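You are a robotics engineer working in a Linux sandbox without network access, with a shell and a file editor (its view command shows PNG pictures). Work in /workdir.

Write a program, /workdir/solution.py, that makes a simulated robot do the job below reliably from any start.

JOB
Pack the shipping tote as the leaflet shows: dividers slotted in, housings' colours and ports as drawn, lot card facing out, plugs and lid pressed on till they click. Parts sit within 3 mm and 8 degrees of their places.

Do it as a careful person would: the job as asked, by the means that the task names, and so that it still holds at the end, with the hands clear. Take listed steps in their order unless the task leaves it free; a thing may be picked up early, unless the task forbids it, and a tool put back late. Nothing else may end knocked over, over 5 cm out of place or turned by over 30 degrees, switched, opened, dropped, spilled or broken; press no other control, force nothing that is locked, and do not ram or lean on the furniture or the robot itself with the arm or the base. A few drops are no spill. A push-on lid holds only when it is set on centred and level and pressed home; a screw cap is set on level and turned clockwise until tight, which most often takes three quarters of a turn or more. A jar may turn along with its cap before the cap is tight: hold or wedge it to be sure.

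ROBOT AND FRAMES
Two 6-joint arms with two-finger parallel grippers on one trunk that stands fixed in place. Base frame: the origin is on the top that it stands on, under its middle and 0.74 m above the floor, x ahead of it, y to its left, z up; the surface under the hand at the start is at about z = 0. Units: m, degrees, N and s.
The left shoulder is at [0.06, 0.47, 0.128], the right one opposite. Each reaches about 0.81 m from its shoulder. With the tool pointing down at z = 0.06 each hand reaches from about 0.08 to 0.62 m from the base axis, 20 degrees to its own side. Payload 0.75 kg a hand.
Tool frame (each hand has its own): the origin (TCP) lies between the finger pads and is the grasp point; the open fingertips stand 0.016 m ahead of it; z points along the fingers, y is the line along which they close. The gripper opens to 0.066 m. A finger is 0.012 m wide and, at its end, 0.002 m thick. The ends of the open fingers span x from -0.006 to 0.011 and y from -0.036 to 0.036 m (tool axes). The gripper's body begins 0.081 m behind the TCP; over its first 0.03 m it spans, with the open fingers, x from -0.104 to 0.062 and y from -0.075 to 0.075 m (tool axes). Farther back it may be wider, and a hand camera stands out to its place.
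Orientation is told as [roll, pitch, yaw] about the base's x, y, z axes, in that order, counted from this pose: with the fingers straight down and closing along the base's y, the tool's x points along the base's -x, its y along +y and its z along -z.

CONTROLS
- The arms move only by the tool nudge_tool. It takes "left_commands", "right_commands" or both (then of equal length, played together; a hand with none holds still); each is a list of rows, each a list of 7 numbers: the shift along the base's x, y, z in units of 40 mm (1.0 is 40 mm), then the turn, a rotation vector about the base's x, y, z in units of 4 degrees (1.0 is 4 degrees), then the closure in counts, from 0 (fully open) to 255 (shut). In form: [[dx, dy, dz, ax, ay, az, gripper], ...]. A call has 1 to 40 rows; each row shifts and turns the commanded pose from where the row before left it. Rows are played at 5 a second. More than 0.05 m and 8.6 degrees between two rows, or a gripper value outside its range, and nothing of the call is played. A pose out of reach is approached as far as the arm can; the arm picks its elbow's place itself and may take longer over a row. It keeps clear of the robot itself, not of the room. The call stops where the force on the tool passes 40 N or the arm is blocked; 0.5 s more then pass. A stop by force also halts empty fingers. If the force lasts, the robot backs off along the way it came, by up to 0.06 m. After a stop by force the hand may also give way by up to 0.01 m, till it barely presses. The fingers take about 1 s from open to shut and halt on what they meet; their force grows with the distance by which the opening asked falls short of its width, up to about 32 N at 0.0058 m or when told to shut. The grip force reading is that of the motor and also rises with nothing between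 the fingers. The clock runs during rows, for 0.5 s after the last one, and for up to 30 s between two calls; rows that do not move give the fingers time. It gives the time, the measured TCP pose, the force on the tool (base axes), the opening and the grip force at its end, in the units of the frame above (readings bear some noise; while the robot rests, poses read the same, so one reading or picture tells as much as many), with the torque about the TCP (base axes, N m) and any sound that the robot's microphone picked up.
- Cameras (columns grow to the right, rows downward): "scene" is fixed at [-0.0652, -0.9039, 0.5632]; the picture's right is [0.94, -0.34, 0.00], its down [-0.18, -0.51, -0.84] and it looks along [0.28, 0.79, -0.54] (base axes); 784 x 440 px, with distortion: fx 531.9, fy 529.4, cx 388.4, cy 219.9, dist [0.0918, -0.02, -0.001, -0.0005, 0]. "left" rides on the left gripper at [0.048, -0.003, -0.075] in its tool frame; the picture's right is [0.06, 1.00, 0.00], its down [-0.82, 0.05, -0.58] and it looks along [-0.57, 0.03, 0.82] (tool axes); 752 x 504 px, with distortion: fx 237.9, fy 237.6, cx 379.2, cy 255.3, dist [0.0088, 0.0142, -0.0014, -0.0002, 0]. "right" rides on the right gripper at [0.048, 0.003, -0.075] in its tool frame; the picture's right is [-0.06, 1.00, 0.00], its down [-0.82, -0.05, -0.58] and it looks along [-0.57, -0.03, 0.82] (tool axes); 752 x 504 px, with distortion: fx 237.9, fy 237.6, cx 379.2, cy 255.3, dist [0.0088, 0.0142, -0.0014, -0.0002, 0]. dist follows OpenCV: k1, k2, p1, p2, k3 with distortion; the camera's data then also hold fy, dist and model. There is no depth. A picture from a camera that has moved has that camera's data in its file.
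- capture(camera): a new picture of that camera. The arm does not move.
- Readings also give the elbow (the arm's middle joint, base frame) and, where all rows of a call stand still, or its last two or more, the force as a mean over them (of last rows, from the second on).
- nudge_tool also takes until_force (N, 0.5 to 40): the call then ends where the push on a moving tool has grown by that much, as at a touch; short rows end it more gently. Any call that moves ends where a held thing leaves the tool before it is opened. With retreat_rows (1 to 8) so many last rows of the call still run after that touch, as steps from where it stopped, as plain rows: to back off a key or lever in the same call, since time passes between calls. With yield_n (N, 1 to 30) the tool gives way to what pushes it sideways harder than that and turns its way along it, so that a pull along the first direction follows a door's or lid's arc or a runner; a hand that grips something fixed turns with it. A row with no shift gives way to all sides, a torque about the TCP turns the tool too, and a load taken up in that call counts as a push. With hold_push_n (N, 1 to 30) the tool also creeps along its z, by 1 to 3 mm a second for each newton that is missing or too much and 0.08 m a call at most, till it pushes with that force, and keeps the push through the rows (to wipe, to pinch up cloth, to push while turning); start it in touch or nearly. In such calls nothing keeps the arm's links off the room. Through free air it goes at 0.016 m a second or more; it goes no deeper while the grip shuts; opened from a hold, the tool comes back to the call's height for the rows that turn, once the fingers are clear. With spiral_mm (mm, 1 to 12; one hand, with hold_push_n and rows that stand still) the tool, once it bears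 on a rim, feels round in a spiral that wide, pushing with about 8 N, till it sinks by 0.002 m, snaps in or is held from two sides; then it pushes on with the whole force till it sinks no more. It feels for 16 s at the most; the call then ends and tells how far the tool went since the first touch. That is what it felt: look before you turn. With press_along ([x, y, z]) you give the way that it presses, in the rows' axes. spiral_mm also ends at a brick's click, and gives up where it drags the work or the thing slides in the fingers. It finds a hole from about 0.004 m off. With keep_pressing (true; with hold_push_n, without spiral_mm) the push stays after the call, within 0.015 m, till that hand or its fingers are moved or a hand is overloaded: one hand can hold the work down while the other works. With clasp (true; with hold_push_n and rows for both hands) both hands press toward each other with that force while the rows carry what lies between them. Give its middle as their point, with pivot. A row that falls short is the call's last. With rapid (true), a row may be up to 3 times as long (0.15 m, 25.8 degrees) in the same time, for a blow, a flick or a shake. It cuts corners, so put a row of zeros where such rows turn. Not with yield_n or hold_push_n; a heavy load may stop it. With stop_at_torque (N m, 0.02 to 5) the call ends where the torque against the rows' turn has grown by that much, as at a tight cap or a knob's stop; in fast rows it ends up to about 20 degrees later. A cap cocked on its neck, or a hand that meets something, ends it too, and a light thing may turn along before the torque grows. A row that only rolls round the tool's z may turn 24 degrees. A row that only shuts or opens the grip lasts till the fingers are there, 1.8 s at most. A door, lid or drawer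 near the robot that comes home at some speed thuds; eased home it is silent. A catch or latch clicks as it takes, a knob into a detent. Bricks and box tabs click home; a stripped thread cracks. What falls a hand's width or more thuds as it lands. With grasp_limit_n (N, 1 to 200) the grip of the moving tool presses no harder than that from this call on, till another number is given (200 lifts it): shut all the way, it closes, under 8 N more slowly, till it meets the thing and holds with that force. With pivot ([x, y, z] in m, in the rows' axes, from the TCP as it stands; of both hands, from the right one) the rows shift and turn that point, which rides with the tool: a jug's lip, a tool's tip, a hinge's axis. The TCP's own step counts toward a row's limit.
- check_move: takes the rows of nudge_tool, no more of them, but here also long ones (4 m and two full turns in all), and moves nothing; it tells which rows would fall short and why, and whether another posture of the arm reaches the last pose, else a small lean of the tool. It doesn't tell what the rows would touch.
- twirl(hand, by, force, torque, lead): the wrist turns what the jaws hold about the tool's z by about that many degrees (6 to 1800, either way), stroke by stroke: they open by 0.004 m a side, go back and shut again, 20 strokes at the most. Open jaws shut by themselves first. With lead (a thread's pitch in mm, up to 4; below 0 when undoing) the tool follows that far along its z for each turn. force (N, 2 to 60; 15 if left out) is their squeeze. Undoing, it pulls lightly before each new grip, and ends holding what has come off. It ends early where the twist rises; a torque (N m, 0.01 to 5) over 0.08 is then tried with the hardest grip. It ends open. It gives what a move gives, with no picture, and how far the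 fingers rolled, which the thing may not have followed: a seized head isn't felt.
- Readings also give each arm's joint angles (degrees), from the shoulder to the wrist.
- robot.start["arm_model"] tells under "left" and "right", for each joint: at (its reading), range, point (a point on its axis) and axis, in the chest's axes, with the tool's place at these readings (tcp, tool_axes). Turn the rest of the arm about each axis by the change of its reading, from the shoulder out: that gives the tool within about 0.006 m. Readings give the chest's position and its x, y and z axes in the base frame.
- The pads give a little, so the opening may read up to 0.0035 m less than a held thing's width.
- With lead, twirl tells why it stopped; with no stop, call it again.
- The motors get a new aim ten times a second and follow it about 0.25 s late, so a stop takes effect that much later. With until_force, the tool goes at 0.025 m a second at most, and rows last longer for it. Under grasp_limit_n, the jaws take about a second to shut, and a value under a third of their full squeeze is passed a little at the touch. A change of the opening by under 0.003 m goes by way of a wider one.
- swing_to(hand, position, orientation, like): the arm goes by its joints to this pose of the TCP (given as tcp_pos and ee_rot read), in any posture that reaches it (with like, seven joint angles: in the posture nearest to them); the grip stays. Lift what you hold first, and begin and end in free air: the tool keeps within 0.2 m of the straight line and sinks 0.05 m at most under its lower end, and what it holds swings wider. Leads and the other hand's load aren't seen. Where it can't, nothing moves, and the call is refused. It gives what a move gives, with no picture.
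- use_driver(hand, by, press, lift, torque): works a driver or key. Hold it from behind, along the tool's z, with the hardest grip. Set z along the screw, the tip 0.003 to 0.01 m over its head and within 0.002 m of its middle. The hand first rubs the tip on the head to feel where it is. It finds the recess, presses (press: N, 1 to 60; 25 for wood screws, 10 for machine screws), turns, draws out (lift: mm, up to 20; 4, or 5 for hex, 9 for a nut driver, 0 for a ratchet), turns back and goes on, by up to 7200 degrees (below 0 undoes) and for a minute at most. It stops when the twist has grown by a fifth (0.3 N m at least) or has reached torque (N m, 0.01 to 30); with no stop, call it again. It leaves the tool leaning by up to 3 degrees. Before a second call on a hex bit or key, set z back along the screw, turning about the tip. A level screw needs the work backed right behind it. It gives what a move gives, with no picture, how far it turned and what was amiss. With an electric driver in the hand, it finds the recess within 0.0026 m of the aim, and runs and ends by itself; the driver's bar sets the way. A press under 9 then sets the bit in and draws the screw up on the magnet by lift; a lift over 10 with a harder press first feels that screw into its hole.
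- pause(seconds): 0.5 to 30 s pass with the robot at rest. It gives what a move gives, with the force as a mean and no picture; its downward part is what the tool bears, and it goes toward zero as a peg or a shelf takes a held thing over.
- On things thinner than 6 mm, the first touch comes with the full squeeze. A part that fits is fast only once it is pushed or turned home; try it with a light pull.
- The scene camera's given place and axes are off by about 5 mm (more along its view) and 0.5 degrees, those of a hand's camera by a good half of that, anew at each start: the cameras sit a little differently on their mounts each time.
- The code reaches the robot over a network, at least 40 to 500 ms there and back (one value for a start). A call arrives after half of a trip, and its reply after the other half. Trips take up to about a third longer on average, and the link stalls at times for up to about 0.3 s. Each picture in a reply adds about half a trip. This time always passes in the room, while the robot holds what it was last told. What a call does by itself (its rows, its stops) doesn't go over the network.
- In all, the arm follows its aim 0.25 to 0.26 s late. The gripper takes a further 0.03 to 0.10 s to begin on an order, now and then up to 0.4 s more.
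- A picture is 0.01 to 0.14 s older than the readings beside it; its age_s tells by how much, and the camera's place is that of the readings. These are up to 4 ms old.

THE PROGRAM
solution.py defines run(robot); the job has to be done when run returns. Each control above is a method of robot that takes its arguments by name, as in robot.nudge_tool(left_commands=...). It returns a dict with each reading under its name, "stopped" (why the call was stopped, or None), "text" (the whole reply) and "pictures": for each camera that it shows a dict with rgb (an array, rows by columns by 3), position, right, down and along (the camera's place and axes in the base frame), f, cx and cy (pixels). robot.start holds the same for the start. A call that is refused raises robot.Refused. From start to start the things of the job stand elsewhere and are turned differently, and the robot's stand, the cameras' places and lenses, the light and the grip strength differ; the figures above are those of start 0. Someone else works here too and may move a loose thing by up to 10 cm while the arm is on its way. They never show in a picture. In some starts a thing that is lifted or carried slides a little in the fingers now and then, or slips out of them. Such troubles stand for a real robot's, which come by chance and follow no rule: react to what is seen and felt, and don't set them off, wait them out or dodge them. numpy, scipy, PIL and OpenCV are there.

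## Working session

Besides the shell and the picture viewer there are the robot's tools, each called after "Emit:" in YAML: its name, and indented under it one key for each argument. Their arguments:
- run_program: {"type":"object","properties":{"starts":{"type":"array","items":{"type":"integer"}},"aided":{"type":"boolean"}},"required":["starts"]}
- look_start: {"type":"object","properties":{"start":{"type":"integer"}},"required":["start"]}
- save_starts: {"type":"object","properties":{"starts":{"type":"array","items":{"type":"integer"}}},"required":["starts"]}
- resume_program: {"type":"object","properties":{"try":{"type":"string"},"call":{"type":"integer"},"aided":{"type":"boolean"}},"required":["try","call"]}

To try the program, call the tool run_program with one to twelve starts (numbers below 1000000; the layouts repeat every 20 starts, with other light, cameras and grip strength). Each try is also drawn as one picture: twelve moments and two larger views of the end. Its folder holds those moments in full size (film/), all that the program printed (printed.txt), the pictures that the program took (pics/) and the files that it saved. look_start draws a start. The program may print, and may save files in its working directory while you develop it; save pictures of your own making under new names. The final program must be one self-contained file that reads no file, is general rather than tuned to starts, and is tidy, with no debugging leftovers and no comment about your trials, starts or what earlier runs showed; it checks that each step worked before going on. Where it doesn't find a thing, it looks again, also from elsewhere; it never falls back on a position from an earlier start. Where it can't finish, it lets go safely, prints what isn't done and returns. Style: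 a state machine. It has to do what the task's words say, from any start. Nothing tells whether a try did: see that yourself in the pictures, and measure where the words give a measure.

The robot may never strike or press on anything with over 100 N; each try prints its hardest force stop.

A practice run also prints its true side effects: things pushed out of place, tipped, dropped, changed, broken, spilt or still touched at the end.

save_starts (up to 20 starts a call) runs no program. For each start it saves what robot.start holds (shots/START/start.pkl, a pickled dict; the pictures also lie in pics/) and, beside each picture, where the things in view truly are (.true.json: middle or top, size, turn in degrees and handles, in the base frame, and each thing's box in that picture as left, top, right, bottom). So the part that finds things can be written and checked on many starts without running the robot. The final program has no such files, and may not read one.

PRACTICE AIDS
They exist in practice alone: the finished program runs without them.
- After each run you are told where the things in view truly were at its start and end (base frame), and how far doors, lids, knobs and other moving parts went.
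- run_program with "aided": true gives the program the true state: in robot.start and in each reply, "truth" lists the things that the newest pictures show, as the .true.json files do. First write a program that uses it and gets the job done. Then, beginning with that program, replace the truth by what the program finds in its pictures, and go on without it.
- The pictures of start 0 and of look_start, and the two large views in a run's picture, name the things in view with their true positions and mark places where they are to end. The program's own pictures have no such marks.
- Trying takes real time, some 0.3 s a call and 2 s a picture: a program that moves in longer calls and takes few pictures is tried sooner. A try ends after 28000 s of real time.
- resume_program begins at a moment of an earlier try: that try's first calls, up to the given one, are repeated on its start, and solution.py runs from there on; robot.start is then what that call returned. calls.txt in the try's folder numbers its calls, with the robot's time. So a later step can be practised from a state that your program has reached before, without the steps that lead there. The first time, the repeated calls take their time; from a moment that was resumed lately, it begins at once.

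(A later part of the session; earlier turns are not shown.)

```bash
cd /workdir && cat src/80_planner.py src/85_surveyor.py dev/wrap.py dev/x4.py dev/rp.py lg ed.py
```

```text
# ------------------------------------------------------------------ planning

HOVER = 0.055
AWKWARD, DEAD_END = 8.0, 30.0


def viewpoint(subject, azimuth, elevation, distance):
    """The tool pose that puts a subject in the part of the picture above the fingers."""
    return (shift(*subject) @ turn_z(azimuth) @ turn_y(elevation - 90 * DEG) @ shift(z=distance)
            @ turn_y(11 * DEG) @ DOWNWARD @ shift(-0.048, 0, 0.075))


def bearing(arm, point):
    return np.arctan2(point[1] - arm.shoulder[1], point[0] - arm.shoulder[0])


@dataclass
class Leg:
    """One pick and place: the arm, the tool's pose on the part, and the part's two poses."""
    arm: Arm
    shape: Shape
    grip: Grip
    grasp: np.ndarray
    cost: float
    source: np.ndarray
    target: np.ndarray = None
    final: bool = True


def grasps(shape, pace):
    """The ways to hold a shape, as a grip and the tool's pose in the shape's frame."""
    spins = [0] if shape.twins > 1 else [0, np.pi]
    for grip, spin, tilt in product(shape.grips, spins, np.arange(-180, 180, pace) * DEG):
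        yield grip, (grip.frame @ turn_z(spin) @ turn_y(tilt) @ DOWNWARD
                     @ shift(*grip.depth * UP - FINGERTIP))


def cheapest(legs):
    return min(filter(None, legs), key=lambda leg: leg.cost, default=None)


class Planner:
    """Chooses grasps and ways on which the hands keep clear, and takes the arms along them."""

    def __init__(self, scene):
        self.scene = scene

    @staticmethod
    def home(arm):
        return arm.posture(standing(0.3, arm.shoulder[1] * 0.92, 0, 0.2) @ DOWNWARD)

    def room(self, arm, postures, solids):
        """How near the hand and its load come to anything, at each of these postures."""
        points = [HAND_POINTS, finger_points(arm.asked_opening)[::3]]
        if arm.held:
            points.append(apply(arm.held.pose, arm.held.shape.body.skeleton()))
        tools = [self.scene.calibration.tool(arm.name, q) for q in postures]
        swept = np.array([apply(tool, np.vstack(points)) for tool in tools])
        room = swept[..., 2].min(1)
        for pose, solid in solids:
            room = np.minimum(room, solid.distance(apply(inverse(pose), swept)).min(1))
        return room

    def _surroundings(self, arm):
        other = self.scene.other(arm)
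        held = other.held.within(other.tool).solids if other.held else []
        return self.scene.obstacles() + [(other.tool, solid) for solid in HAND_SOLIDS] + held

    def route(self, arm, goal):
        """Postures by which an arm gets to another without a touch; None if there are none."""
        solids = self._surroundings(arm)
        drawn_in = [np.r_[q[0], self.home(arm)[1:5], q[5]] for q in (arm.q, goal)]
        high = [np.clip(arm.posture(raised(self.scene.calibration.tool(arm.name, q), 0.05)),
                        arm.LOW, arm.HIGH) for q in (arm.q, goal)]
        ends = self.room(arm, [arm.q, goal], solids).min()
        best, best_room = None, min(ends - 2 * MM, 6 * MM)
        for via in ([], high, drawn_in[:1], drawn_in[1:], drawn_in, [high[0], *drawn_in, high[1]]):
            way = [arm.q, *via, goal]
            steps = [np.linspace(a, b, int(abs((b - a) * (3, 3, 2, 1, 1, 1)).max() / 0.15) + 2)
                     for a, b in zip(way, way[1:])]
            room = self.room(arm, np.vstack(steps), solids).min()
            if room > min(ends - 2 * MM, 0.02):
                return way[1:]
            if room > best_room:
                best, best_room = way[1:], room
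        return best

    def withdraw(self, arm):
        """Lifts a hand that is down among the things."""
        if self.room(arm, [arm.q], self.scene.obstacles())[0] < 8 * MM:
            arm.move(raised(arm.tool, HOVER), 0.08)

    def park(self, arm):
        home = self.home(arm)
        if abs(arm.q - home)[:5].max() > 8 * DEG:
            arm.follow(self.route(arm, home) or [home])

    def travel(self, arm, pose, alone=True):
        """Takes a hand to a pose, with the other one out of the way; tells if it could."""
        goal, other = arm.posture(pose), self.scene.other(arm)
        if not arm.allows(goal):
            return False
        if alone and other.tool[1, 3] * np.sign(other.shoulder[1]) < 0.36:
            self.park(other)
        if arm.held is None:
            arm.asked_opening = WIDEST
        route = self.route(arm, goal)
        if route:
            arm.follow(route)
        return bool(route)

    def view_from(self, arm, poses, alone=True, room=0.02):
        """Takes a hand to the first of these poses that is free."""
        solids = self.scene.obstacles() if alone else self._surroundings(arm)
        return any(arm.allows(arm.posture(pose))
                   and self.room(arm, [arm.posture(pose)], solids)[0] > room
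                   and self.travel(arm, pose, alone) for pose in poses)

    def effort(self, arm, pose, width, near):
        """How awkward a tool pose and the way down to it are; infinite if impossible."""
        wrist = pose[:3, 3] - HAND * pose[:3, 2] - arm.shoulder
        if pose[2, 2] > -np.cos(62 * DEG) or length(wrist) > UPPER_ARM + FOREARM + 0.02:
            return np.inf
        body, fingers = apply(pose, HAND_POINTS), apply(pose, finger_points(width))
        if body[:, 2].min() < 6 * MM or fingers[:, 2].min() < -MM:
            return np.inf
        low, high = arm.posture(pose), arm.posture(raised(pose, HOVER + 0.01))
        if not (arm.allows(low) and arm.allows(high) and abs(low[5]) < 166 * DEG):
            return np.inf
        body_room = min(clearance(np.vstack([body, body + HOVER * UP]), near), body[:, 2].min())
        finger_room = clearance(fingers, near)
        if body_room < 6 * MM or finger_room < -1.5 * MM:
            return np.inf
        lean = np.arccos(np.clip(-pose[2, 2], -1, 1))
        return ((lean / (25 * DEG)) ** 2 + (max(55 * DEG - high[2], 0) / (20 * DEG)) ** 2
                + 0.3 * (low[5] / np.pi) ** 2 + max(1 - body_room / 0.025, 0) * 3
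                + max(1 - finger_room / 0.005, 0) * 2)

    def picks(self, part, pace=15, near=None):
        """Legs, as yet without a target, for all ways to take a part; the easiest first."""
        if near is None:
            near = nearby(self.scene.obstacles(but=part), part.middle, 0.22)
        legs = [cheapest(Leg(arm, part.shape, grip, grasp,
                             grip.cost + self.effort(arm, pose @ grasp, grip.width, near), pose)
                         for pose in part.shape.alike(part.pose))
                for arm, (grip, grasp) in product(self.scene.arms, grasps(part.shape, pace))]
        return sorted((leg for leg in legs if leg.cost < np.inf), key=lambda leg: leg.cost)

    def onto(self, part, picks, target, bound=np.inf):
        """The easiest of these picks that can end at a pose; None if none is under the bound."""
        near, best = nearby(self.scene.obstacles(but=part), target[:3, 3], 0.22), None
        for leg, pose in product(picks, part.shape.alike(target)):
            if leg.cost < bound:
                cost = leg.cost + self.effort(leg.arm, pose @ leg.grasp, leg.grip.width, near)
                if cost < bound:
                    best, bound = replace(leg, cost=cost, target=pose), cost
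        return best

    def free_places(self, part):
        """Places on the table with room for a part, those that both arms reach best first."""
        grid = np.array(list(product(np.arange(0.05, 0.55, 0.01), np.arange(-0.5, 0.5, 0.01),
                                     [0.012])))
        room = np.min([solid.distance(apply(inverse(pose), grid))
                       for pose, solid in self.scene.obstacles(but=part)], axis=0)
        room -= length(part.shape.body.half[:2])
        stretch = np.max([length((grid - arm.shoulder)[:, :2]) for arm in self.scene.arms], 0)
        wanted = 0.035 if part.upright else 0.14
        cost = np.where(room > 0.016, stretch + 3 * np.maximum(wanted - room, 0), np.inf)
        while cost.min() < np.inf:
            best = grid[np.argmin(cost)]
            yield standing(*best[:2])
            cost[length(grid - best) < 0.05] = np.inf

    @staticmethod
    def lays(shape, place, quarters):
        """A shape's poses on a place, so many quarter turns from upright."""
        turns = [motion(np.r_[0, 0, 0, shape.axle] * quarters * sense * np.pi / 2)
                 for sense in (1, -1)[:1 + (quarters == 1)]]
        yaws = np.arange(0, 359 / (1 if quarters else shape.twins), 30) * DEG
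        return [shape.resting(place @ turn_z(yaw), turn) for turn in turns for yaw in yaws]

    def relay(self, part, picks, target):
        """A leg that stands a part on the table, where it is best picked for its place."""
        finishes, best = self.picks(Thing(part.shape, target)), None
        for place in islice(self.free_places(part), 8):
            for halfway in self.lays(part.shape, place, 0):
                bound = best.cost if best else np.inf
                first = self.onto(part, picks, halfway, bound)
                second = first and self.onto(part, finishes, halfway, bound - first.cost)
                if first:
                    cost = first.cost + (second.cost if second else DEAD_END)
                    best = cheapest([best, replace(first, cost=cost, final=False)])
        return best

    def roll(self, part, picks):
        """A leg that lays a fallen part a quarter nearer to upright, or where that can be done."""
        quarters = max(round(np.arccos(np.clip(part.pose[2, 2], -1, 1)) / (np.pi / 2)), 1)
        for level, place in product(range(1, quarters + 1), islice(self.free_places(part), 6)):
            legs = [self.onto(part, picks, pose) for pose in self.lays(part.shape, place, level)]
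            for leg in sorted(filter(None, legs), key=lambda leg: leg.cost):
                near = nearby(self.scene.obstacles(but=part), place[:3, 3], 0.22)
                later = self.picks(Thing(part.shape, leg.target), 5, near)
                if any(self.onto(part, later, pose)
                       for pose in self.lays(part.shape, place, level - 1)):
                    return replace(leg, final=False)
        return None

    def plan(self, part, picks, target):
        """The next leg of a part's way to its place; None if there is none."""
        direct = self.onto(part, picks, target)
        if direct and direct.cost < AWKWARD or part.shape.axle is None:
            return direct
        relay = self.relay(part, picks, target)
        if relay and not (direct and part.upright and direct.cost < relay.cost + 3):
            return relay
        return direct or self.roll(part, picks)


# ----------------------------------------------------------------- surveying

class Surveyor:
    """Takes the hand cameras round the table to find things."""
    SPOTS = ((0.1, -0.24), (0.27, -0.36), (0.45, -0.38), (0.36, -0.14),
             (0.16, 0.05), (0.42, 0.08), (0.25, 0.33), (0.48, 0.38))

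    def __init__(self, scene, planner):
        self.scene, self.planner = scene, planner

    def place_cameras(self):
        """Draws the hands back and finds where the cameras sit on them."""
        for arm in reversed(self.scene.arms):
            arm.move(shift(0.27 - arm.tool[0, 3], 0, max(0.24 - arm.tool[2, 3], 0)) @ arm.tool, 0.2)
            for lean, y in ((25, 0.38), (35, 0.3), (10, 0.45), (0, 0.25)):
                pose = standing(0.3, y * np.sign(arm.shoulder[1]), 0, 0.22) @ turn_y(lean * DEG)
                arm.follow([arm.posture(pose @ DOWNWARD)])
                if self.scene.calibrate_camera(arm):
                    break

    def find_leaflet(self):
        arm = self.scene.arms[0]
        for y, elevation in ((0.0, 42), (0.08, 55), (-0.05, 50)):
            pose = viewpoint((0.52, y, 0.06), -8 * DEG, elevation * DEG, 0.38)
            if self.planner.view_from(arm, [pose]):
                leaflet = leaflet_in(self.scene.look(arm), standing(0.5, -0.04))
                if leaflet:
                    self.scene.leaflet = leaflet
                    return
        raise Trouble("the leaflet's stand is not in sight")

    def views_of(self, spot, elevations=(80, 70, 60, 50), turn=0.0, distance=0.33):
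        """A picture of a spot from each hand that can get one, the nearer arm's first."""
        for arm in sorted(self.scene.arms, key=lambda arm: length(arm.shoulder[:2] - spot[:2])):
            poses = [viewpoint((*spot[:2], 0), azimuth + turn, elevation * DEG, distance)
                     for elevation in elevations for azimuth in (0, bearing(arm, spot))]
            if self.planner.view_from(arm, poses):
                yield arm, self.scene.look(arm)

    def find_tote(self):
        spots = [(0.28, 0.05), (0.35, 0.04), (0.2, 0.05), (0.28, -0.06), (0.28, 0.16)]
        known = self.scene.tote is not None
        for spot in [self.scene.tote[:2, 3]] + spots if known else spots:
            for arm, view in self.views_of(spot, (85, 75, 65, 55), distance=0.36):
                if known and self.scene.follow_tote(arm, view) or self.scene.find_tote(arm, view):
                    return
        raise Trouble("the tote is not in sight")

    def calibrate_arms(self):
        """Each hand looks at the tote from several sides, to learn its arm's errors."""
        looks = ((0, 70, 0.3), (0, 62, 0.19), (35, 80, 0.23), (-40, 75, 0.21), (80, 85, 0.19),
                 (0, 45, 0.27), (25, 50, 0.25), (-25, 50, 0.25), (0, 55, 0.36), (0, 35, 0.3))
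        for arm in self.scene.arms:
            learnt = 0
            for turn, elevation, distance in looks:
                middle = apply(self.scene.tote, (0, 0, 0.04))
                azimuth = bearing(arm, middle) + turn * DEG * np.sign(arm.shoulder[1])
                pose = viewpoint(middle, azimuth, elevation * DEG, distance)
                if learnt < 5 and self.planner.view_from(arm, [pose], room=0.03):
                    learnt += self.scene.track_tote(arm, self.scene.look(arm), least=0.75)
            if learnt < 3:
                raise Trouble("the tote is not where it was")
            if arm is self.scene.arms[0]:
                self.find_leaflet()

    def look_at(self, spot, **angles):
        for arm, view in islice(self.views_of(spot, **angles), 1):
            self.scene.track_tote(arm, view, least=0.8)
            self.scene.notice_wood(view)
            self.scene.notice(view)

    def survey(self):
        for spot in self.SPOTS:
            self.look_at(spot)

    def known(self, shape):
        return [thing for thing in self.scene.loose if thing.shape is shape and not thing.unsure]

    def _leads(self, shape):
        """Where something was seen that might be a part of this shape."""
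        return [thing.middle for thing in self.scene.loose if thing.shape is shape] + [
            spot for shapes, spot in reversed(self.scene.leads) if shape in shapes
            and all(thing.distance(spot) > 0.015 for thing in self.scene.loose)]

    def examine(self, shape, spot, radius):
        """Seeks a part that lies anyhow near a spot, from three sides; tells if it is there."""
        sightings = []
        distance = 0.2 + shape.body.half[0] / 2
        for turn, elevation in ((0, 85), (50, 62), (-50, 62), (0, 55), (0, 72), (90, 70), (-90, 70)):
            angles = (elevation,), turn * DEG, distance + 0.05 * (not sightings)
            for arm, view in islice(self.views_of(spot, *angles), int(len(sightings) < 3)):
                self.scene.track_tote(arm, view)
                pixels = self.scene.stray_patch(view, shape, spot, radius)
                if pixels is not None:
                    sightings.append((view, pixels))
                    spot, radius = view.locate(pixels.mean(0), 0.025)[0], 0.06
        thing = posed(shape, sightings, self.scene.obstacles()) if len(sightings) > 1 else None
        if thing is not None:
            self.scene.remember(thing)
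        return thing is not None

    def examine_tote(self, shape):
        return self.examine(shape, self.scene.tote[:3, 3], 0.15)

    def search(self, shape):
        """Follows up leads and goes over the table, from ever new angles, till it finds a part."""
        for angles in ({"distance": 0.26 + shape.body.half[0] / 2},
                       {"elevations": (55, 65, 45), "distance": 0.24},
                       {"elevations": (65, 75, 55), "turn": 40 * DEG, "distance": 0.28}):
            self._visit(shape, lambda spot: self.look_at(spot, **angles))
            if not any(thing.shape is shape for thing in self.scene.loose):
                self._visit(shape, lambda spot: self.examine(shape, spot, 0.06))
                self._visit(shape, lambda spot: self.look_at(spot, **angles), self.SPOTS)
        return bool(self.known(shape)) or self.examine_tote(shape)

    def _visit(self, shape, look, more=()):
        seen = []
        while not self.known(shape):
            spots = [np.array(spot[:2]) for spot in self._leads(shape) + list(more)
                     if all(length(old - spot[:2]) > 0.04 for old in seen)]
            if not spots:
                return
            seen.append(spots[0])
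            look(spots[0])
import pickle as _pk,time as _tm,sys as _sy,traceback as _tb,os as _os
np.set_printoptions(precision=1,suppress=True,linewidth=200)
U=np.array([1e3,1e3,1e3,57.3,57.3,57.3])
class Rec:
    def __init__(s,r):
        s.r=r;s.start=r.start;s.Refused=r.Refused;s.n=0;s.t=0;s.f=open('rec.pkl','wb');s.dump('start',{},r.start)
    def dump(s,m,k,r):
        r=dict(r);r['pictures']={c:{a:b for a,b in p.items() if a!='rgb'} for c,p in r.get('pictures',{}).items()};_pk.dump((m,k,r),s.f);s.f.flush()
    def __getattr__(s,m):
        def f(**k):
            r=getattr(s.r,m)(**k);s.n+=1;s.t=r.get('time_s',s.t);s.dump(m,k,r)
            x=[l for l in r['text'].split('\n') if not l.startswith(('left_','right_','time_s','chest','left joints','right joints'))]
            if x and m!='capture': log('   TEXT',x)
            return r
        return f
G={}
def log(*a): print('%3d'%G['r'].n,*a,file=G['f'],flush=True)
def hook(cls,name,after=None,before=None):
    f=getattr(cls,name)
    def g(s,*a,**k):
        if before: before(s,*a,**k)
        r=f(s,*a,**k)
        if after: after(s,r,*a,**k)
        return r
    setattr(cls,name,g)
def _fit(s,r,e,g,*a,**k): G['fit']=(r,g);G['view']=s
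hook(View,'fit',_fit)
def _learn(s,sl,m,d,f): G['inn']=(f,as_step(inverse(s.tote)@f.pose)*U)
hook(Calibration,'learn',None,_learn)
hook(Scene,'track_tote',lambda s,r,arm,*a,**k:log('  tote',arm.name,*(('%.2f %d'%(G['inn'][0].share,G['inn'][0].count),G['inn'][1]) if r else ('FAIL %.2f %d'%(G['fit'][0].share,G['fit'][0].count),))))
def desc(t): return '%s(%d,%d,%d y%d%s)'%(t.shape.name[:4],*(t.middle*1e3),heading(t.pose)/DEG,'' if t.upright else ' FALLEN')
def run(robot):
    rp=type(robot).__name__=='Replay';G['r']=robot if rp else Rec(robot);G['f']=robot.out if rp else open('log.txt','w');t=_tm.process_time()
    try: main(G['r'])
    except Exception as e:
        if rp: raise
        log(_tb.format_exc(limit=-3));print('CRASH',repr(e))
    log('cpu %.0f'%(_tm.process_time()-t))
def rel(s,arm):
    "held part relative to its place, tote axes"
    p=G['p']
    if not arm.held or not p.leg.final: return ''
    t=nearest_alike(p.place.shape,p.scene.tote@p.place.pose,p.leg.target);d=difference(arm.tool@arm.held.pose,t);R=p.scene.tote[:3,:3].T
    return np.r_[R@d[:3],R@d[3:]]*U
def _play(s,r,aims,**k):
    x=rel(None,s)
    if len(x) and length(x[:2])<15: log('    at',x,'F',s.force,'w%.1f'%(s.opening*1e3),k or '')
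hook(Arm,'_play',_play)
def _fl(tag):
    def f(s,r,*a,**k):
        fit,g=G['fit'];log('  ',tag,*[x.name for x in a if isinstance(x,Arm)][-1:],'%.2f %d'%(fit.share,fit.count),as_step(inverse(g)@fit.pose)*U,'' if r else 'FAIL')
    return f
hook(Handler,'measure',_fl('measure'));hook(Handler,'measure_held',_fl('held'));hook(Handler,'measure_packed',_fl('packed'));hook(Packer,'sits',lambda s,r,pl,t:log('CHECK',r,difference(t.pose,pl.pose)*U));hook(Handler,'seat',lambda s,r,*a,**k:log('  SEAT',r,k))
hook(Surveyor,'examine',lambda s,r,sh,spot,*a:log('EXAMINE',spot*1e3,r and desc(s.scene.loose[-1])))
hook(Scene,'remember',lambda s,r,t:G['p'].prepared and log('   remember',desc(t),'unsure'*t.unsure))
hook(Arm,'grip',lambda s,r,o:o==0 and log('   grip %.1f'%(s.opening*1e3)))
def _ch(p,r):
    l=p.leg
    if r is State.PICK: log('CHOOSE t=%d'%G['r'].t,desc(p.part),p.place.pose[:2,3]*1e3,l.arm.name,'cost %.1f'%l.cost,'lean %d'%(np.arccos(-(l.target@l.grasp)[2,2]*.999999)/DEG+.5),'' if l.final else 'RELAY')
hook(Packer,'choose',_ch)
hook(Packer,'prepare',lambda p,r:log(*map(desc,p.scene.loose+p.scene.wood+[p.scene.leaflet])))
_bm=best_match
def best_match(v,t,*a):
    r=_bm(v,t,*a);G['fit']=(r,t.pose);return r
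import builtins as _b
def print(*a,**k):
    if k: _b.print(*a,**k)
    else:
        log('PRINT',*a)
        if not a[0].split()[0].endswith(':') and type(G['r']).__name__!='Replay': _b.print(a[0][:70])
def main(robot):
    p=G['p']=Packer(robot);p.run()
"""Offline replay of a recorded run."""
import sys,pickle,glob,re,io,cv2,numpy as np
sys.path[:0]=['/workdir/dev','/workdir']
def recs(run):
    f=open(f'/workdir/runs/{run}/rec.pkl','rb');L=[]
    while True:
        try: L.append(pickle.load(f))
        except EOFError: return L
def picfiles(run):
    return sorted(glob.glob(f'/workdir/runs/{run}/pics/*.png'),key=lambda f:int(f.split('/')[-1].split('_')[0]))
class End(BaseException): pass
class Replay:
    class Refused(Exception): pass
    def __init__(s,run,out=None,until=10**9):
        s.L=recs(run);s.n=0;s.out=out or sys.stdout;s.until=until;s.t=0
        F=picfiles(run);s.F=[f for f in F if '/000_' not in f];s.k=0
        s.start=s.L[0][2]
        for c,p in s.start['pictures'].items(): p['rgb']=cv2.imread(f'/workdir/runs/{run}/pics/000_{c}.png')[:,:,::-1]
    def __getattr__(s,m):
        def f(**k):
            if s.n+1>=len(s.L) or s.n>=s.until: raise End()
            s.n+=1;mm,kk,r=s.L[s.n]
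            if mm!=m or (m=='capture' and kk!=k): print('DIVERGED at',s.n,m,mm);raise End()
            r=dict(r);r['pictures']={c:dict(p) for c,p in r['pictures'].items()};s.t=r.get('time_s',s.t)
            if m=='capture':
                for c,p in r['pictures'].items():
                    assert s.F[s.k].endswith(c+'.png'),(s.F[s.k],c);p['rgb']=cv2.imread(s.F[s.k])[:,:,::-1];s.k+=1
            return r
        return f
def load(path='/workdir/solution.py'):
    import types
    m=types.ModuleType('sol');sys.modules['sol']=m;exec(compile(open(path).read(),path,'exec'),m.__dict__)
    m.VIEWS={}
    i=m.View.__init__
    def init(s,p,*a,**k): i(s,p,*a,**k);s.rgb=p['rgb'];s.n=m.G['r'].n;m.VIEWS[s.n]=s if m.KEEP(s.n) else None
    m.View.__init__=init;m.KEEP=lambda n:True
    return m
def replay(m,run,until=10**9,out=None):
    m.VIEWS.clear();r=Replay(run,out or io.StringIO(),until)
    try: m.run(r)
    except End: pass
    return m.G.get('p')
def gam(a,g=0.7): return (255*(a/255.)**g).astype(np.uint8)
def show(m,v,things=(),s=1,g=.7,dim=True):
    im=gam(np.ascontiguousarray(v.rgb[:,:,::-1]),g)
    if dim: im[v.free==0]=im[v.free==0]//3*2
    im=cv2.resize(im,None,fx=s,fy=s,interpolation=cv2.INTER_CUBIC)
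    for t in things:
        pose=t.pose;seen,outward=v._visible(t.shape.edges,pose,[(None,b) for b in t.shape.solids]+list(getattr(t,'screens',[])))
        if len(seen)<2: continue
        at=seen['at'];P=lambda x:v.project(m.apply(pose,x));px=P(at);n=m.unit(P(at+1e-5*seen['run'])-px)[:,::-1]*(1,-1)
        n*=np.sign(((P(at+1e-5*outward)-px)*n).sum(1))[:,None]
        gaps,found=v._match(seen,px,n,np.full(len(px),2.5))
        for p,gp,f in zip(px,gaps,found):
            cv2.circle(im,tuple((((p+.5)*s-.5)*16).astype(int).tolist()),14 if s<2 else 24,(0,0,255) if not f else (0,255,0) if abs(gp)<1.1 else (0,255,255) if gp>0 else (255,128,0),-1,cv2.LINE_AA,4)
    return im
def zoom(m,v,things,out=420,margin=15,g=.7,on=None):
    px=np.clip(v.project(things[0].corners if on is None else on),0,v.size);c=(px.min(0)+px.max(0))/2;r=(px.max(0)-px.min(0)).max()/2+margin;s=min(out/(2*r),6)
    im=show(m,v,things,s,g);return cv2.getRectSubPix(im,(out,out),tuple(((c+.5)*s).tolist()))
from mont import mont
def fits(run,ns,out=330,path=None,m=None,tote=False,margin=15):
    "zoomed pictures of the part fits made at these calls"
    m=m or load(path or f'/workdir/runs/{run}/solution.py');m.KEEP=lambda n:False;ims=[];lab=[];f=m.View.fit
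    def g(v,edges,guess,cov,screens=(),*a,**k):
        r=f(v,edges,guess,cov,screens,*a,**k)
        sh=[s for s in m.PARTS+((m.TOTE,) if tote else ()) if s.edges is edges]
        if v.n in ns and sh:
            t=m.Thing(sh[0],r.pose);t.screens=screens;ims.append(zoom(m,v,[t],out,margin));lab.append('%d %.2f'%(v.n,r.share))
        return r
    m.View.fit=g
    try: replay(m,run,max(ns))
    except m.Trouble: pass
    m.View.fit=f
    return ims,lab
def pic(run,n):
    L=recs(run);F=[f for f in picfiles(run) if '/000_' not in f];assert L[n][0]=='capture'
    return gam(cv2.imread(F[sum(l[0]=='capture' for l in L[:n])]))
#!/bin/bash
# lg run from to
awk -v a=$2 -v b=$3 '$1+0>=a && $1+0<=b' /workdir/runs/$1/log.txt | sed "s/'press_along': \[0, 0, -1\]//; s/  */ /g; s/hold_push_n/push/" | cut -c1-${4:-150}
import glob
def path(p): return glob.glob('/workdir/src/'+p+'*')[0] if not p.startswith('/') else p
def sub(p,*prs):
    p=path(p);s=open(p).read()
    for a,b in zip(prs[::2],prs[1::2]):
        assert s.count(a)==1,(p,a,s.count(a));s=s.replace(a,b)
    open(p,'w').write(s)
def cut(p,a,b,new):
    "replace from a up to (not including) b"
    p=path(p);s=open(p).read();assert s.count(a)==1,(a,s.count(a));i=s.index(a);j=s.index(b,i+len(a)) if b else len(s)
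    open(p,'w').write(s[:i]+new+s[j:])
```

View /workdir/start0/pics/000_scene.png

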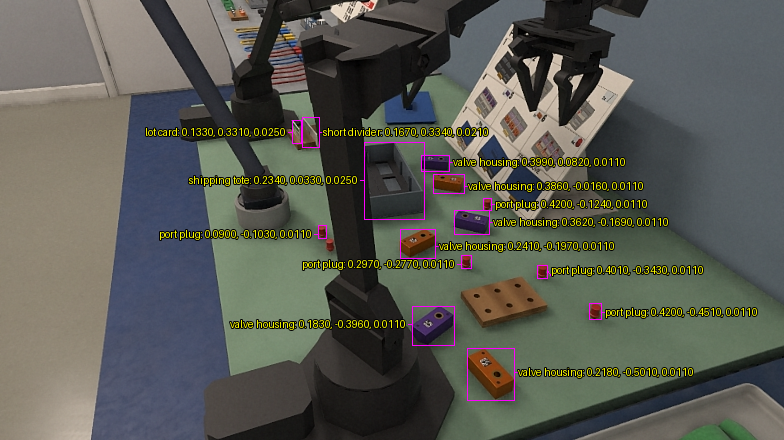

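```bash
cd /workdir && python3 build.py dev/wrap.py dev/x4.py && wc -l solution.py && cat build.py mont.py && df -h /workdir | tail -1 && du -sh runs
```

```text
2194 solution.py
"""python3 build.py [dev-file ...]  -> solution.py (plain if no dev file is given) and dev/core.py"""
import glob,sys
s=''.join(open(f).read() for f in sorted(glob.glob('/workdir/src/*.py'))).rstrip()+'\n'
open('/workdir/dev/core.py','w').write(s)
if sys.argv[1:]!=['-']:
    open('/workdir/solution.py','w').write(s+''.join('\n\n'+open(f).read() for f in sys.argv[1:]))
import cv2,numpy as np,sys
def mont(files,cols,out,scale=1.0,labels=None):
    ims=[cv2.imread(f) if isinstance(f,str) else f for f in files]
    ims=[cv2.resize(i,None,fx=scale,fy=scale,interpolation=cv2.INTER_AREA if scale<1 else cv2.INTER_CUBIC) for i in ims]
    h=max(i.shape[0] for i in ims);w=max(i.shape[1] for i in ims)
    rows=(len(ims)+cols-1)//cols
    M=np.zeros((rows*h,cols*w,3),np.uint8)
    for k,i in enumerate(ims):
        i=i.copy()
        if labels: cv2.putText(i,str(labels[k]),(5,18),0,0.6,(0,255,255),2)
        M[(k//cols)*h:(k//cols)*h+i.shape[0],(k%cols)*w:(k%cols)*w+i.shape[1]]=i
    cv2.imwrite(out,M)
/dev/vda        252G  2.9G   79G   4% /
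949M	runs
```

Emit:
run_program:
  starts: [0,1,2,3,4,5,6,7]
  aided: true

```text
start 0: the program ran to its end; ended at 834 s after 582 calls; force stops 0; side effects: st long is still touched; picture: runs/015_start0/film.png
truly, at the start (base frame, m): shipping tote middle [0.234, 0.033, 0.025], turned -97.0 degrees; long divider middle [0.235, 0.339, 0.021], turned -86.0 degrees; short divider middle [0.201, 0.336, 0.021], turned -86.0 degrees; short divider middle [0.167, 0.334, 0.021], turned -86.0 degrees; lot card middle [0.133, 0.331, 0.025], turned -86.0 degrees; valve housing middle [0.399, 0.082, 0.011], turned 151.0 degrees; valve housing middle [0.183, -0.396, 0.011], turned -156.0 degrees; valve housing middle [0.362, -0.169, 0.011], turned -44.0 degrees; valve housing middle [0.218, -0.501, 0.011], turned 100.0 degrees; valve housing middle [0.386, -0.016, 0.011], turned -40.0 degrees; valve housing middle [0.241, -0.197, 0.011], turned -161.0 degrees; port plug middle [0.09, -0.103, 0.011], turned -152.0 degrees; port plug middle [0.297, -0.277, 0.011], turned -121.0 degrees; port plug middle [0.401, -0.343, 0.011], turned 80.0 degrees; port plug middle [0.42, -0.124, 0.011], turned 31.0 degrees; port plug middle [0.42, -0.451, 0.011], turned 146.0 degrees
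truly, at the end (base frame, m): shipping tote middle [0.282, -0.06, 0.025], turned -73.0 degrees; long divider middle [0.293, 0.433, 0.189], turned -1.0 degrees; short divider middle [0.199, 0.336, 0.021], turned -86.0 degrees; short divider middle [0.165, 0.334, 0.021], turned -86.0 degrees; lot card middle [0.131, 0.331, 0.025], turned -86.0 degrees; valve housing middle [0.399, 0.082, 0.011], turned 151.0 degrees; valve housing middle [0.183, -0.396, 0.011], turned -156.0 degrees; valve housing middle [0.369, -0.189, 0.011], turned -42.0 degrees; valve housing middle [0.218, -0.501, 0.011], turned 100.0 degrees; valve housing middle [0.386, -0.016, 0.011], turned -40.0 degrees; valve housing middle [0.242, -0.205, 0.011], turned -173.0 degrees; port plug middle [0.09, -0.103, 0.011], turned -152.0 degrees; port plug middle [0.297, -0.277, 0.011], turned -121.0 degrees; port plug middle [0.401, -0.343, 0.011], turned 80.0 degrees; port plug middle [0.42, -0.124, 0.011], turned 31.0 degrees; port plug middle [0.42, -0.451, 0.011], turned 146.0 degrees
Not done: long divider, short divider, short divider, purple housing,

start 1: the program ran to its end; ended at 995 s after 674 calls; force stops 0; side effects: st long is still touched; picture: runs/015_start1/film.png
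truly, at the start (base frame, m): shipping tote middle [0.285, 0.075, 0.025], turned 120.0 degrees; long divider middle [0.239, 0.353, 0.021], turned -58.0 degrees; short divider middle [0.21, 0.335, 0.021], turned -58.0 degrees; short divider middle [0.181, 0.317, 0.021], turned -58.0 degrees; lot card middle [0.152, 0.3, 0.025], turned -58.0 degrees; valve housing middle [0.147, -0.336, 0.011], turned -109.0 degrees; valve housing middle [0.258, -0.46, 0.011], turned -168.0 degrees; valve housing middle [0.332, -0.288, 0.011], turned -168.0 degrees; valve housing middle [0.54, -0.326, 0.011], turned 138.0 degrees; valve housing middle [0.079, -0.143, 0.011], turned 71.0 degrees; valve housing middle [0.1, -0.055, 0.011], turned 137.0 degrees; port plug middle [0.31, -0.181, 0.011], turned 31.0 degrees; port plug middle [0.243, -0.103, 0.011], turned 13.0 degrees; port plug middle [0.417, -0.152, 0.011], turned 85.0 degrees; port plug middle [0.294, -0.131, 0.011], turned -138.0 degrees; port plug middle [0.142, -0.252, 0.011], turned 169.0 degrees
truly, at the end (base frame, m): shipping tote middle [0.324, 0.011, 0.025], turned 120.0 degrees; long divider middle [0.306, 0.432, 0.187], turned 0.0 degrees; short divider middle [0.211, 0.336, 0.021], turned -58.0 degrees; short divider middle [0.182, 0.318, 0.021], turned -58.0 degrees; lot card middle [0.153, 0.3, 0.025], turned -58.0 degrees; valve housing middle [0.147, -0.336, 0.011], turned -109.0 degrees; valve housing middle [0.258, -0.46, 0.011], turned -168.0 degrees; valve housing middle [0.332, -0.288, 0.011], turned -168.0 degrees; valve housing middle [0.54, -0.326, 0.011], turned 138.0 degrees; valve housing middle [0.079, -0.143, 0.011], turned 71.0 degrees; valve housing middle [0.1, -0.055, 0.011],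 turned 137.0 degrees; port plug middle [0.31, -0.181, 0.011], turned 31.0 degrees; port plug middle [0.243, -0.103, 0.011], turned 13.0 degrees; port plug middle [0.417, -0.152, 0.011], turned 85.0 degrees; port plug middle [0.294, -0.131, 0.011], turned -138.0 degrees; port plug middle [0.142, -0.252, 0.011], turned 169.0 degrees
Not done: long divider, short divider, short divider, purple housing,

start 2: the program ran to its end; ended at 801 s after 508 calls; force stops 0; side effects: none; picture: runs/015_start2/film.png
truly, at the start (base frame, m): shipping tote middle [0.341, 0.058, 0.025], turned -84.0 degrees; long divider middle [0.365, 0.378, 0.021], turned -83.0 degrees; short divider middle [0.332, 0.374, 0.021], turned -83.0 degrees; short divider middle [0.298, 0.37, 0.021], turned -83.0 degrees; lot card middle [0.264, 0.366, 0.025], turned -83.0 degrees; valve housing middle [0.366, -0.139, 0.011], turned 147.0 degrees; valve housing middle [0.494, -0.281, 0.011], turned -122.0 degrees; valve housing middle [0.475, -0.018, 0.011], turned 53.0 degrees; valve housing middle [0.383, -0.501, 0.011], turned -82.0 degrees; valve housing middle [0.253, -0.245, 0.011], turned -49.0 degrees; valve housing middle [0.417, -0.284, 0.011], turned -175.0 degrees; port plug middle [0.354, -0.259, 0.011], turned 77.0 degrees; port plug middle [0.199, -0.059, 0.011], turned -173.0 degrees; port plug middle [0.544, -0.358, 0.011], turned 132.0 degrees; port plug middle [0.315, -0.204, 0.011], turned -28.0 degrees; port plug middle [0.295, -0.136, 0.011], turned -32.0 degrees
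truly, at the end (base frame, m): shipping tote middle [0.35, 0.058, 0.025], turned -88.0 degrees; long divider middle [0.365, 0.051, 0.046], turned -92.0 degrees; short divider middle [0.332, 0.374, 0.021], turned -83.0 degrees; short divider middle [0.298, 0.37, 0.021], turned -83.0 degrees; lot card middle [0.264, 0.366, 0.025], turned -83.0 degrees; valve housing middle [0.366, -0.139, 0.011], turned 147.0 degrees; valve housing middle [0.494, -0.281, 0.011], turned -122.0 degrees; valve housing middle [0.475, -0.018, 0.011], turned 53.0 degrees; valve housing middle [0.383, -0.501, 0.011], turned -82.0 degrees; valve housing middle [0.253, -0.245, 0.011], turned -49.0 degrees; valve housing middle [0.417, -0.284, 0.011], turned -175.0 degrees; port plug middle [0.354, -0.259, 0.011], turned 77.0 degrees; port plug middle [0.199, -0.059, 0.011], turned -173.0 degrees; port plug middle [0.544, -0.358, 0.011], turned 132.0 degrees; port plug middle [0.315, -0.204, 0.011], turned -28.0 degrees; port plug middle [0.295, -0.136, 0.011], turned -32.0 degrees
No long divider can be brought to its place.
Not done: long divider, short divider, short divider, purple housing,

start 3: the program ran to its end; ended at 1023 s after 634 calls; force stops 0; side effects: none; picture: runs/015_start3/film.png
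truly, at the start (base frame, m): shipping tote middle [0.31, 0.083, 0.025], turned -89.0 degrees; long divider middle [0.279, 0.337, 0.021], turned -115.0 degrees; short divider middle [0.249, 0.352, 0.021], turned -115.0 degrees; short divider middle [0.218, 0.366, 0.021], turned -115.0 degrees; lot card middle [0.187, 0.381, 0.025], turned -115.0 degrees; valve housing middle [0.113, -0.035, 0.011], turned 127.0 degrees; valve housing middle [0.496, -0.469, 0.011], turned 58.0 degrees; valve housing middle [0.346, -0.152, 0.011], turned 9.0 degrees; valve housing middle [0.156, -0.343, 0.011], turned 141.0 degrees; valve housing middle [0.454, 0.01, 0.011], turned -103.0 degrees; valve housing middle [0.154, -0.137, 0.011], turned 91.0 degrees; port plug middle [0.297, -0.241, 0.011], turned 78.0 degrees; port plug middle [0.486, -0.178, 0.011], turned 64.0 degrees; port plug middle [0.378, -0.212, 0.011], turned 129.0 degrees; port plug middle [0.326, -0.077, 0.011], turned -138.0 degrees; port plug middle [0.381, -0.299, 0.011], turned -93.0 degrees
truly, at the end (base frame, m): shipping tote middle [0.294, 0.478, 0.046], turned -19.0 degrees; long divider middle [0.324, 0.126, 0.002], turned -52.0 degrees; short divider middle [0.249, 0.354, 0.021], turned -115.0 degrees; short divider middle [0.221, 0.376, 0.037], turned -115.0 degrees; lot card middle [0.184, 0.381, 0.025], turned -115.0 degrees; valve housing middle [0.113, -0.035, 0.011], turned 127.0 degrees; valve housing middle [0.496, -0.469, 0.011], turned 58.0 degrees; valve housing middle [0.346, -0.152, 0.011], turned 9.0 degrees; valve housing middle [0.156, -0.343, 0.011], turned 141.0 degrees; valve housing middle [0.454, 0.01, 0.011], turned -103.0 degrees; valve housing middle [0.154, -0.137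, 0.011], turned 91.0 degrees; port plug middle [0.297, -0.241, 0.011], turned 78.0 degrees; port plug middle [0.486, -0.178, 0.011], turned 64.0 degrees; port plug middle [0.378, -0.212, 0.011], turned 129.0 degrees; port plug middle [0.326, -0.077, 0.011], turned -138.0 degrees; port plug middle [0.381, -0.299, 0.011], turned -93.0 degrees
Not done: long divider, short divider, short divider, purple housing,

start 4: the program ran to its end; ended at 1382 s after 925 calls; force stops 0; side effects: st short1 is still touched; picture: runs/015_start4/film.png
truly, at the start (base frame, m): shipping tote middle [0.316, 0.008, 0.025], turned 77.0 degrees; long divider middle [0.31, 0.307, 0.021], turned -104.0 degrees; short divider middle [0.277, 0.316, 0.021], turned -104.0 degrees; short divider middle [0.244, 0.324, 0.021], turned -104.0 degrees; lot card middle [0.211, 0.333, 0.025], turned -104.0 degrees; valve housing middle [0.284, -0.229, 0.011], turned -70.0 degrees; valve housing middle [0.029, -0.319, 0.011], turned 176.0 degrees; valve housing middle [0.346, -0.214, 0.011], turned 104.0 degrees; valve housing middle [0.329, -0.331, 0.011], turned -10.0 degrees; valve housing middle [0.1, -0.163, 0.011], turned -155.0 degrees; valve housing middle [0.54, -0.484, 0.011], turned -105.0 degrees; port plug middle [0.179, -0.219, 0.011], turned 175.0 degrees; port plug middle [0.162, -0.07, 0.011], turned -32.0 degrees; port plug middle [0.396, -0.321, 0.011], turned 37.0 degrees; port plug middle [0.465, -0.461, 0.011], turned -122.0 degrees; port plug middle [0.104, -0.027, 0.011], turned 20.0 degrees
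truly, at the end (base frame, m): shipping tote middle [0.328, 0.0, 0.025], turned 79.0 degrees; long divider middle [0.32, 0.002, 0.025], turned -101.0 degrees; short divider middle [0.273, 0.317, 0.021], turned -104.0 degrees; short divider middle [0.318, 0.429, 0.194], turned 0.0 degrees; lot card middle [0.207, 0.334, 0.025], turned -104.0 degrees; valve housing middle [0.284, -0.229, 0.011], turned -70.0 degrees; valve housing middle [0.029, -0.319, 0.011], turned 176.0 degrees; valve housing middle [0.346, -0.214, 0.011], turned 104.0 degrees; valve housing middle [0.329, -0.331, 0.011], turned -10.0 degrees; valve housing middle [0.1, -0.163, 0.011], turned -155.0 degrees; valve housing middle [0.54, -0.484, 0.011], turned -105.0 degrees; port plug middle [0.179, -0.219, 0.011], turned 175.0 degrees; port plug middle [0.162, -0.07, 0.011], turned -32.0 degrees; port plug middle [0.396, -0.321, 0.011], turned 37.0 degrees; port plug middle [0.465, -0.461, 0.011], turned -122.0 degrees; port plug middle [0.104, -0.027, 0.011], turned 20.0 degrees
Not done: short divider, short divider, purple housing, purple housing

start 5: the program ran to its end; ended at 556 s after 421 calls; force stops 0; side effects: st long is still touched; picture: runs/015_start5/film.png
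truly, at the start (base frame, m): shipping tote middle [0.282, 0.068, 0.025], turned 94.0 degrees; long divider middle [0.254, 0.35, 0.021], turned -72.0 degrees; short divider middle [0.222, 0.34, 0.021], turned -72.0 degrees; short divider middle [0.19, 0.33, 0.021], turned -72.0 degrees; lot card middle [0.157, 0.319, 0.025], turned -72.0 degrees; valve housing middle [0.227, -0.259, 0.011], turned -20.0 degrees; valve housing middle [0.167, -0.129, 0.011], turned 59.0 degrees; valve housing middle [0.118, -0.244, 0.011], turned 35.0 degrees; valve housing middle [0.141, 0.104, 0.011], turned 105.0 degrees; valve housing middle [0.242, -0.125, 0.011], turned 79.0 degrees; valve housing middle [0.053, -0.162, 0.011], turned 23.0 degrees; port plug middle [0.195, -0.189, 0.011], turned 175.0 degrees; port plug middle [0.498, -0.382, 0.011], turned -166.0 degrees; port plug middle [0.454, -0.353, 0.011], turned -64.0 degrees; port plug middle [0.338, -0.243, 0.011], turned -156.0 degrees; port plug middle [0.338, -0.14, 0.011], turned -68.0 degrees
truly, at the end (base frame, m): shipping tote middle [0.29, 0.05, 0.025], turned 94.0 degrees; long divider middle [0.286, 0.433, 0.19], turned -11.0 degrees; short divider middle [0.222, 0.34, 0.021], turned -72.0 degrees; short divider middle [0.189, 0.329, 0.021], turned -72.0 degrees; lot card middle [0.157, 0.319, 0.025], turned -72.0 degrees; valve housing middle [0.227, -0.259, 0.011], turned -20.0 degrees; valve housing middle [0.167, -0.129, 0.011], turned 59.0 degrees; valve housing middle [0.118, -0.244, 0.011], turned 35.0 degrees; valve housing middle [0.141, 0.104, 0.011], turned 105.0 degrees; valve housing middle [0.242, -0.125, 0.011], turned 79.0 degrees; port plug middle [0.195, -0.189, 0.011], turned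 175.0 degrees; port plug middle [0.498, -0.382, 0.011], turned -166.0 degrees; port plug middle [0.11, -0.345, 0.011], turned -2.0 degrees; port plug middle [0.454, -0.353, 0.011], turned -64.0 degrees; port plug middle [0.338, -0.243, 0.011], turned -156.0 degrees; port plug middle [0.338, -0.14, 0.011], turned -68.0 degrees
Not done: long divider, short divider, short divider, purple housing,

start 6: the program ran to its end; ended at 841 s after 649 calls; force stops 0; side effects: st long is still touched; picture: runs/015_start6/film.png
truly, at the start (base frame, m): shipping tote middle [0.268, 0.027, 0.025], turned -102.0 degrees; long divider middle [0.217, 0.311, 0.021], turned -76.0 degrees; short divider middle [0.184, 0.303, 0.021], turned -76.0 degrees; short divider middle [0.151, 0.294, 0.021], turned -76.0 degrees; lot card middle [0.118, 0.286, 0.025], turned -76.0 degrees; valve housing middle [0.417, -0.008, 0.011], turned 47.0 degrees; valve housing middle [0.265, -0.252, 0.011], turned -11.0 degrees; valve housing middle [0.323, -0.181, 0.011], turned 48.0 degrees; valve housing middle [0.242, -0.32, 0.011], turned -82.0 degrees; valve housing middle [0.099, -0.096, 0.011], turned 60.0 degrees; valve housing middle [0.078, -0.184, 0.011], turned -138.0 degrees; port plug middle [0.292, -0.541, 0.011], turned -174.0 degrees; port plug middle [0.422, -0.186, 0.011], turned 43.0 degrees; port plug middle [0.519, -0.313, 0.011], turned -13.0 degrees; port plug middle [0.15, -0.14, 0.011], turned 2.0 degrees; port plug middle [0.323, -0.351, 0.011], turned -30.0 degrees
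truly, at the end (base frame, m): shipping tote middle [0.266, 0.026, 0.025], turned -102.0 degrees; long divider middle [0.296, 0.433, 0.191], turned 1.0 degrees; short divider middle [0.182, 0.302, 0.021], turned -76.0 degrees; short divider middle [0.149, 0.294, 0.021], turned -76.0 degrees; lot card middle [0.116, 0.285, 0.025], turned -76.0 degrees; valve housing middle [0.417, -0.008, 0.011], turned 47.0 degrees; valve housing middle [0.265, -0.252, 0.011], turned -11.0 degrees; valve housing middle [0.323, -0.181, 0.011], turned 48.0 degrees; valve housing middle [0.242, -0.32, 0.011], turned -82.0 degrees; valve housing middle [0.099, -0.096, 0.011], turned 60.0 degrees; valve housing middle [0.078, -0.184, 0.011], turned -138.0 degrees; port plug middle [0.292, -0.541, 0.011], turned -174.0 degrees; port plug middle [0.422, -0.186, 0.011], turned 43.0 degrees; port plug middle [0.519, -0.313, 0.011], turned -13.0 degrees; port plug middle [0.15, -0.14, 0.011], turned 2.0 degrees; port plug middle [0.323, -0.351, 0.011], turned -30.0 degrees
Not done: long divider, short divider, short divider, purple housing,

start 7: the program ran to its end; ended at 755 s after 523 calls; force stops 0; side effects: st long is still touched; picture: runs/015_start7/film.png
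truly, at the start (base frame, m): shipping tote middle [0.21, 0.102, 0.025], turned 104.0 degrees; long divider middle [0.345, 0.37, 0.021], turned -79.0 degrees; short divider middle [0.311, 0.363, 0.021], turned -79.0 degrees; short divider middle [0.278, 0.356, 0.021], turned -79.0 degrees; lot card middle [0.245, 0.35, 0.025], turned -79.0 degrees; valve housing middle [0.318, -0.225, 0.011], turned 66.0 degrees; valve housing middle [0.314, -0.087, 0.011], turned 98.0 degrees; valve housing middle [0.206, -0.222, 0.011], turned 81.0 degrees; valve housing middle [0.416, -0.124, 0.011], turned 154.0 degrees; valve housing middle [0.523, -0.281, 0.011], turned 96.0 degrees; port plug middle [0.195, -0.126, 0.011], turned 32.0 degrees; port plug middle [0.458, -0.383, 0.011], turned 57.0 degrees; port plug middle [0.183, -0.392, 0.011], turned 129.0 degrees; port plug middle [0.339, -0.53, 0.011], turned -23.0 degrees; port plug middle [0.377, -0.3, 0.011], turned 60.0 degrees; port plug middle [0.46, -0.293, 0.011], turned -111.0 degrees
truly, at the end (base frame, m): shipping tote middle [0.205, 0.116, 0.025], turned 105.0 degrees; long divider middle [0.301, 0.433, 0.185], turned 0.0 degrees; short divider middle [0.311, 0.363, 0.021], turned -78.0 degrees; short divider middle [0.278, 0.356, 0.021], turned -78.0 degrees; lot card middle [0.244, 0.35, 0.025], turned -78.0 degrees; valve housing middle [0.107, -0.19, 0.011], turned 70.0 degrees; valve housing middle [0.318, -0.225, 0.011], turned 66.0 degrees; valve housing middle [0.314, -0.087, 0.011], turned 98.0 degrees; valve housing middle [0.206, -0.222, 0.011], turned 81.0 degrees; valve housing middle [0.416, -0.124, 0.011], turned 154.0 degrees; valve housing middle [0.523, -0.281, 0.011], turned 96.0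 degrees; port plug middle [0.195, -0.126, 0.011], turned 32.0 degrees; port plug middle [0.458, -0.383, 0.011], turned 57.0 degrees; port plug middle [0.183, -0.392, 0.011], turned 129.0 degrees; port plug middle [0.339, -0.53, 0.011], turned -23.0 degrees; port plug middle [0.377, -0.3, 0.011], turned 60.0 degrees
Not done: long divider, short divider, short divider, purple housing,
```

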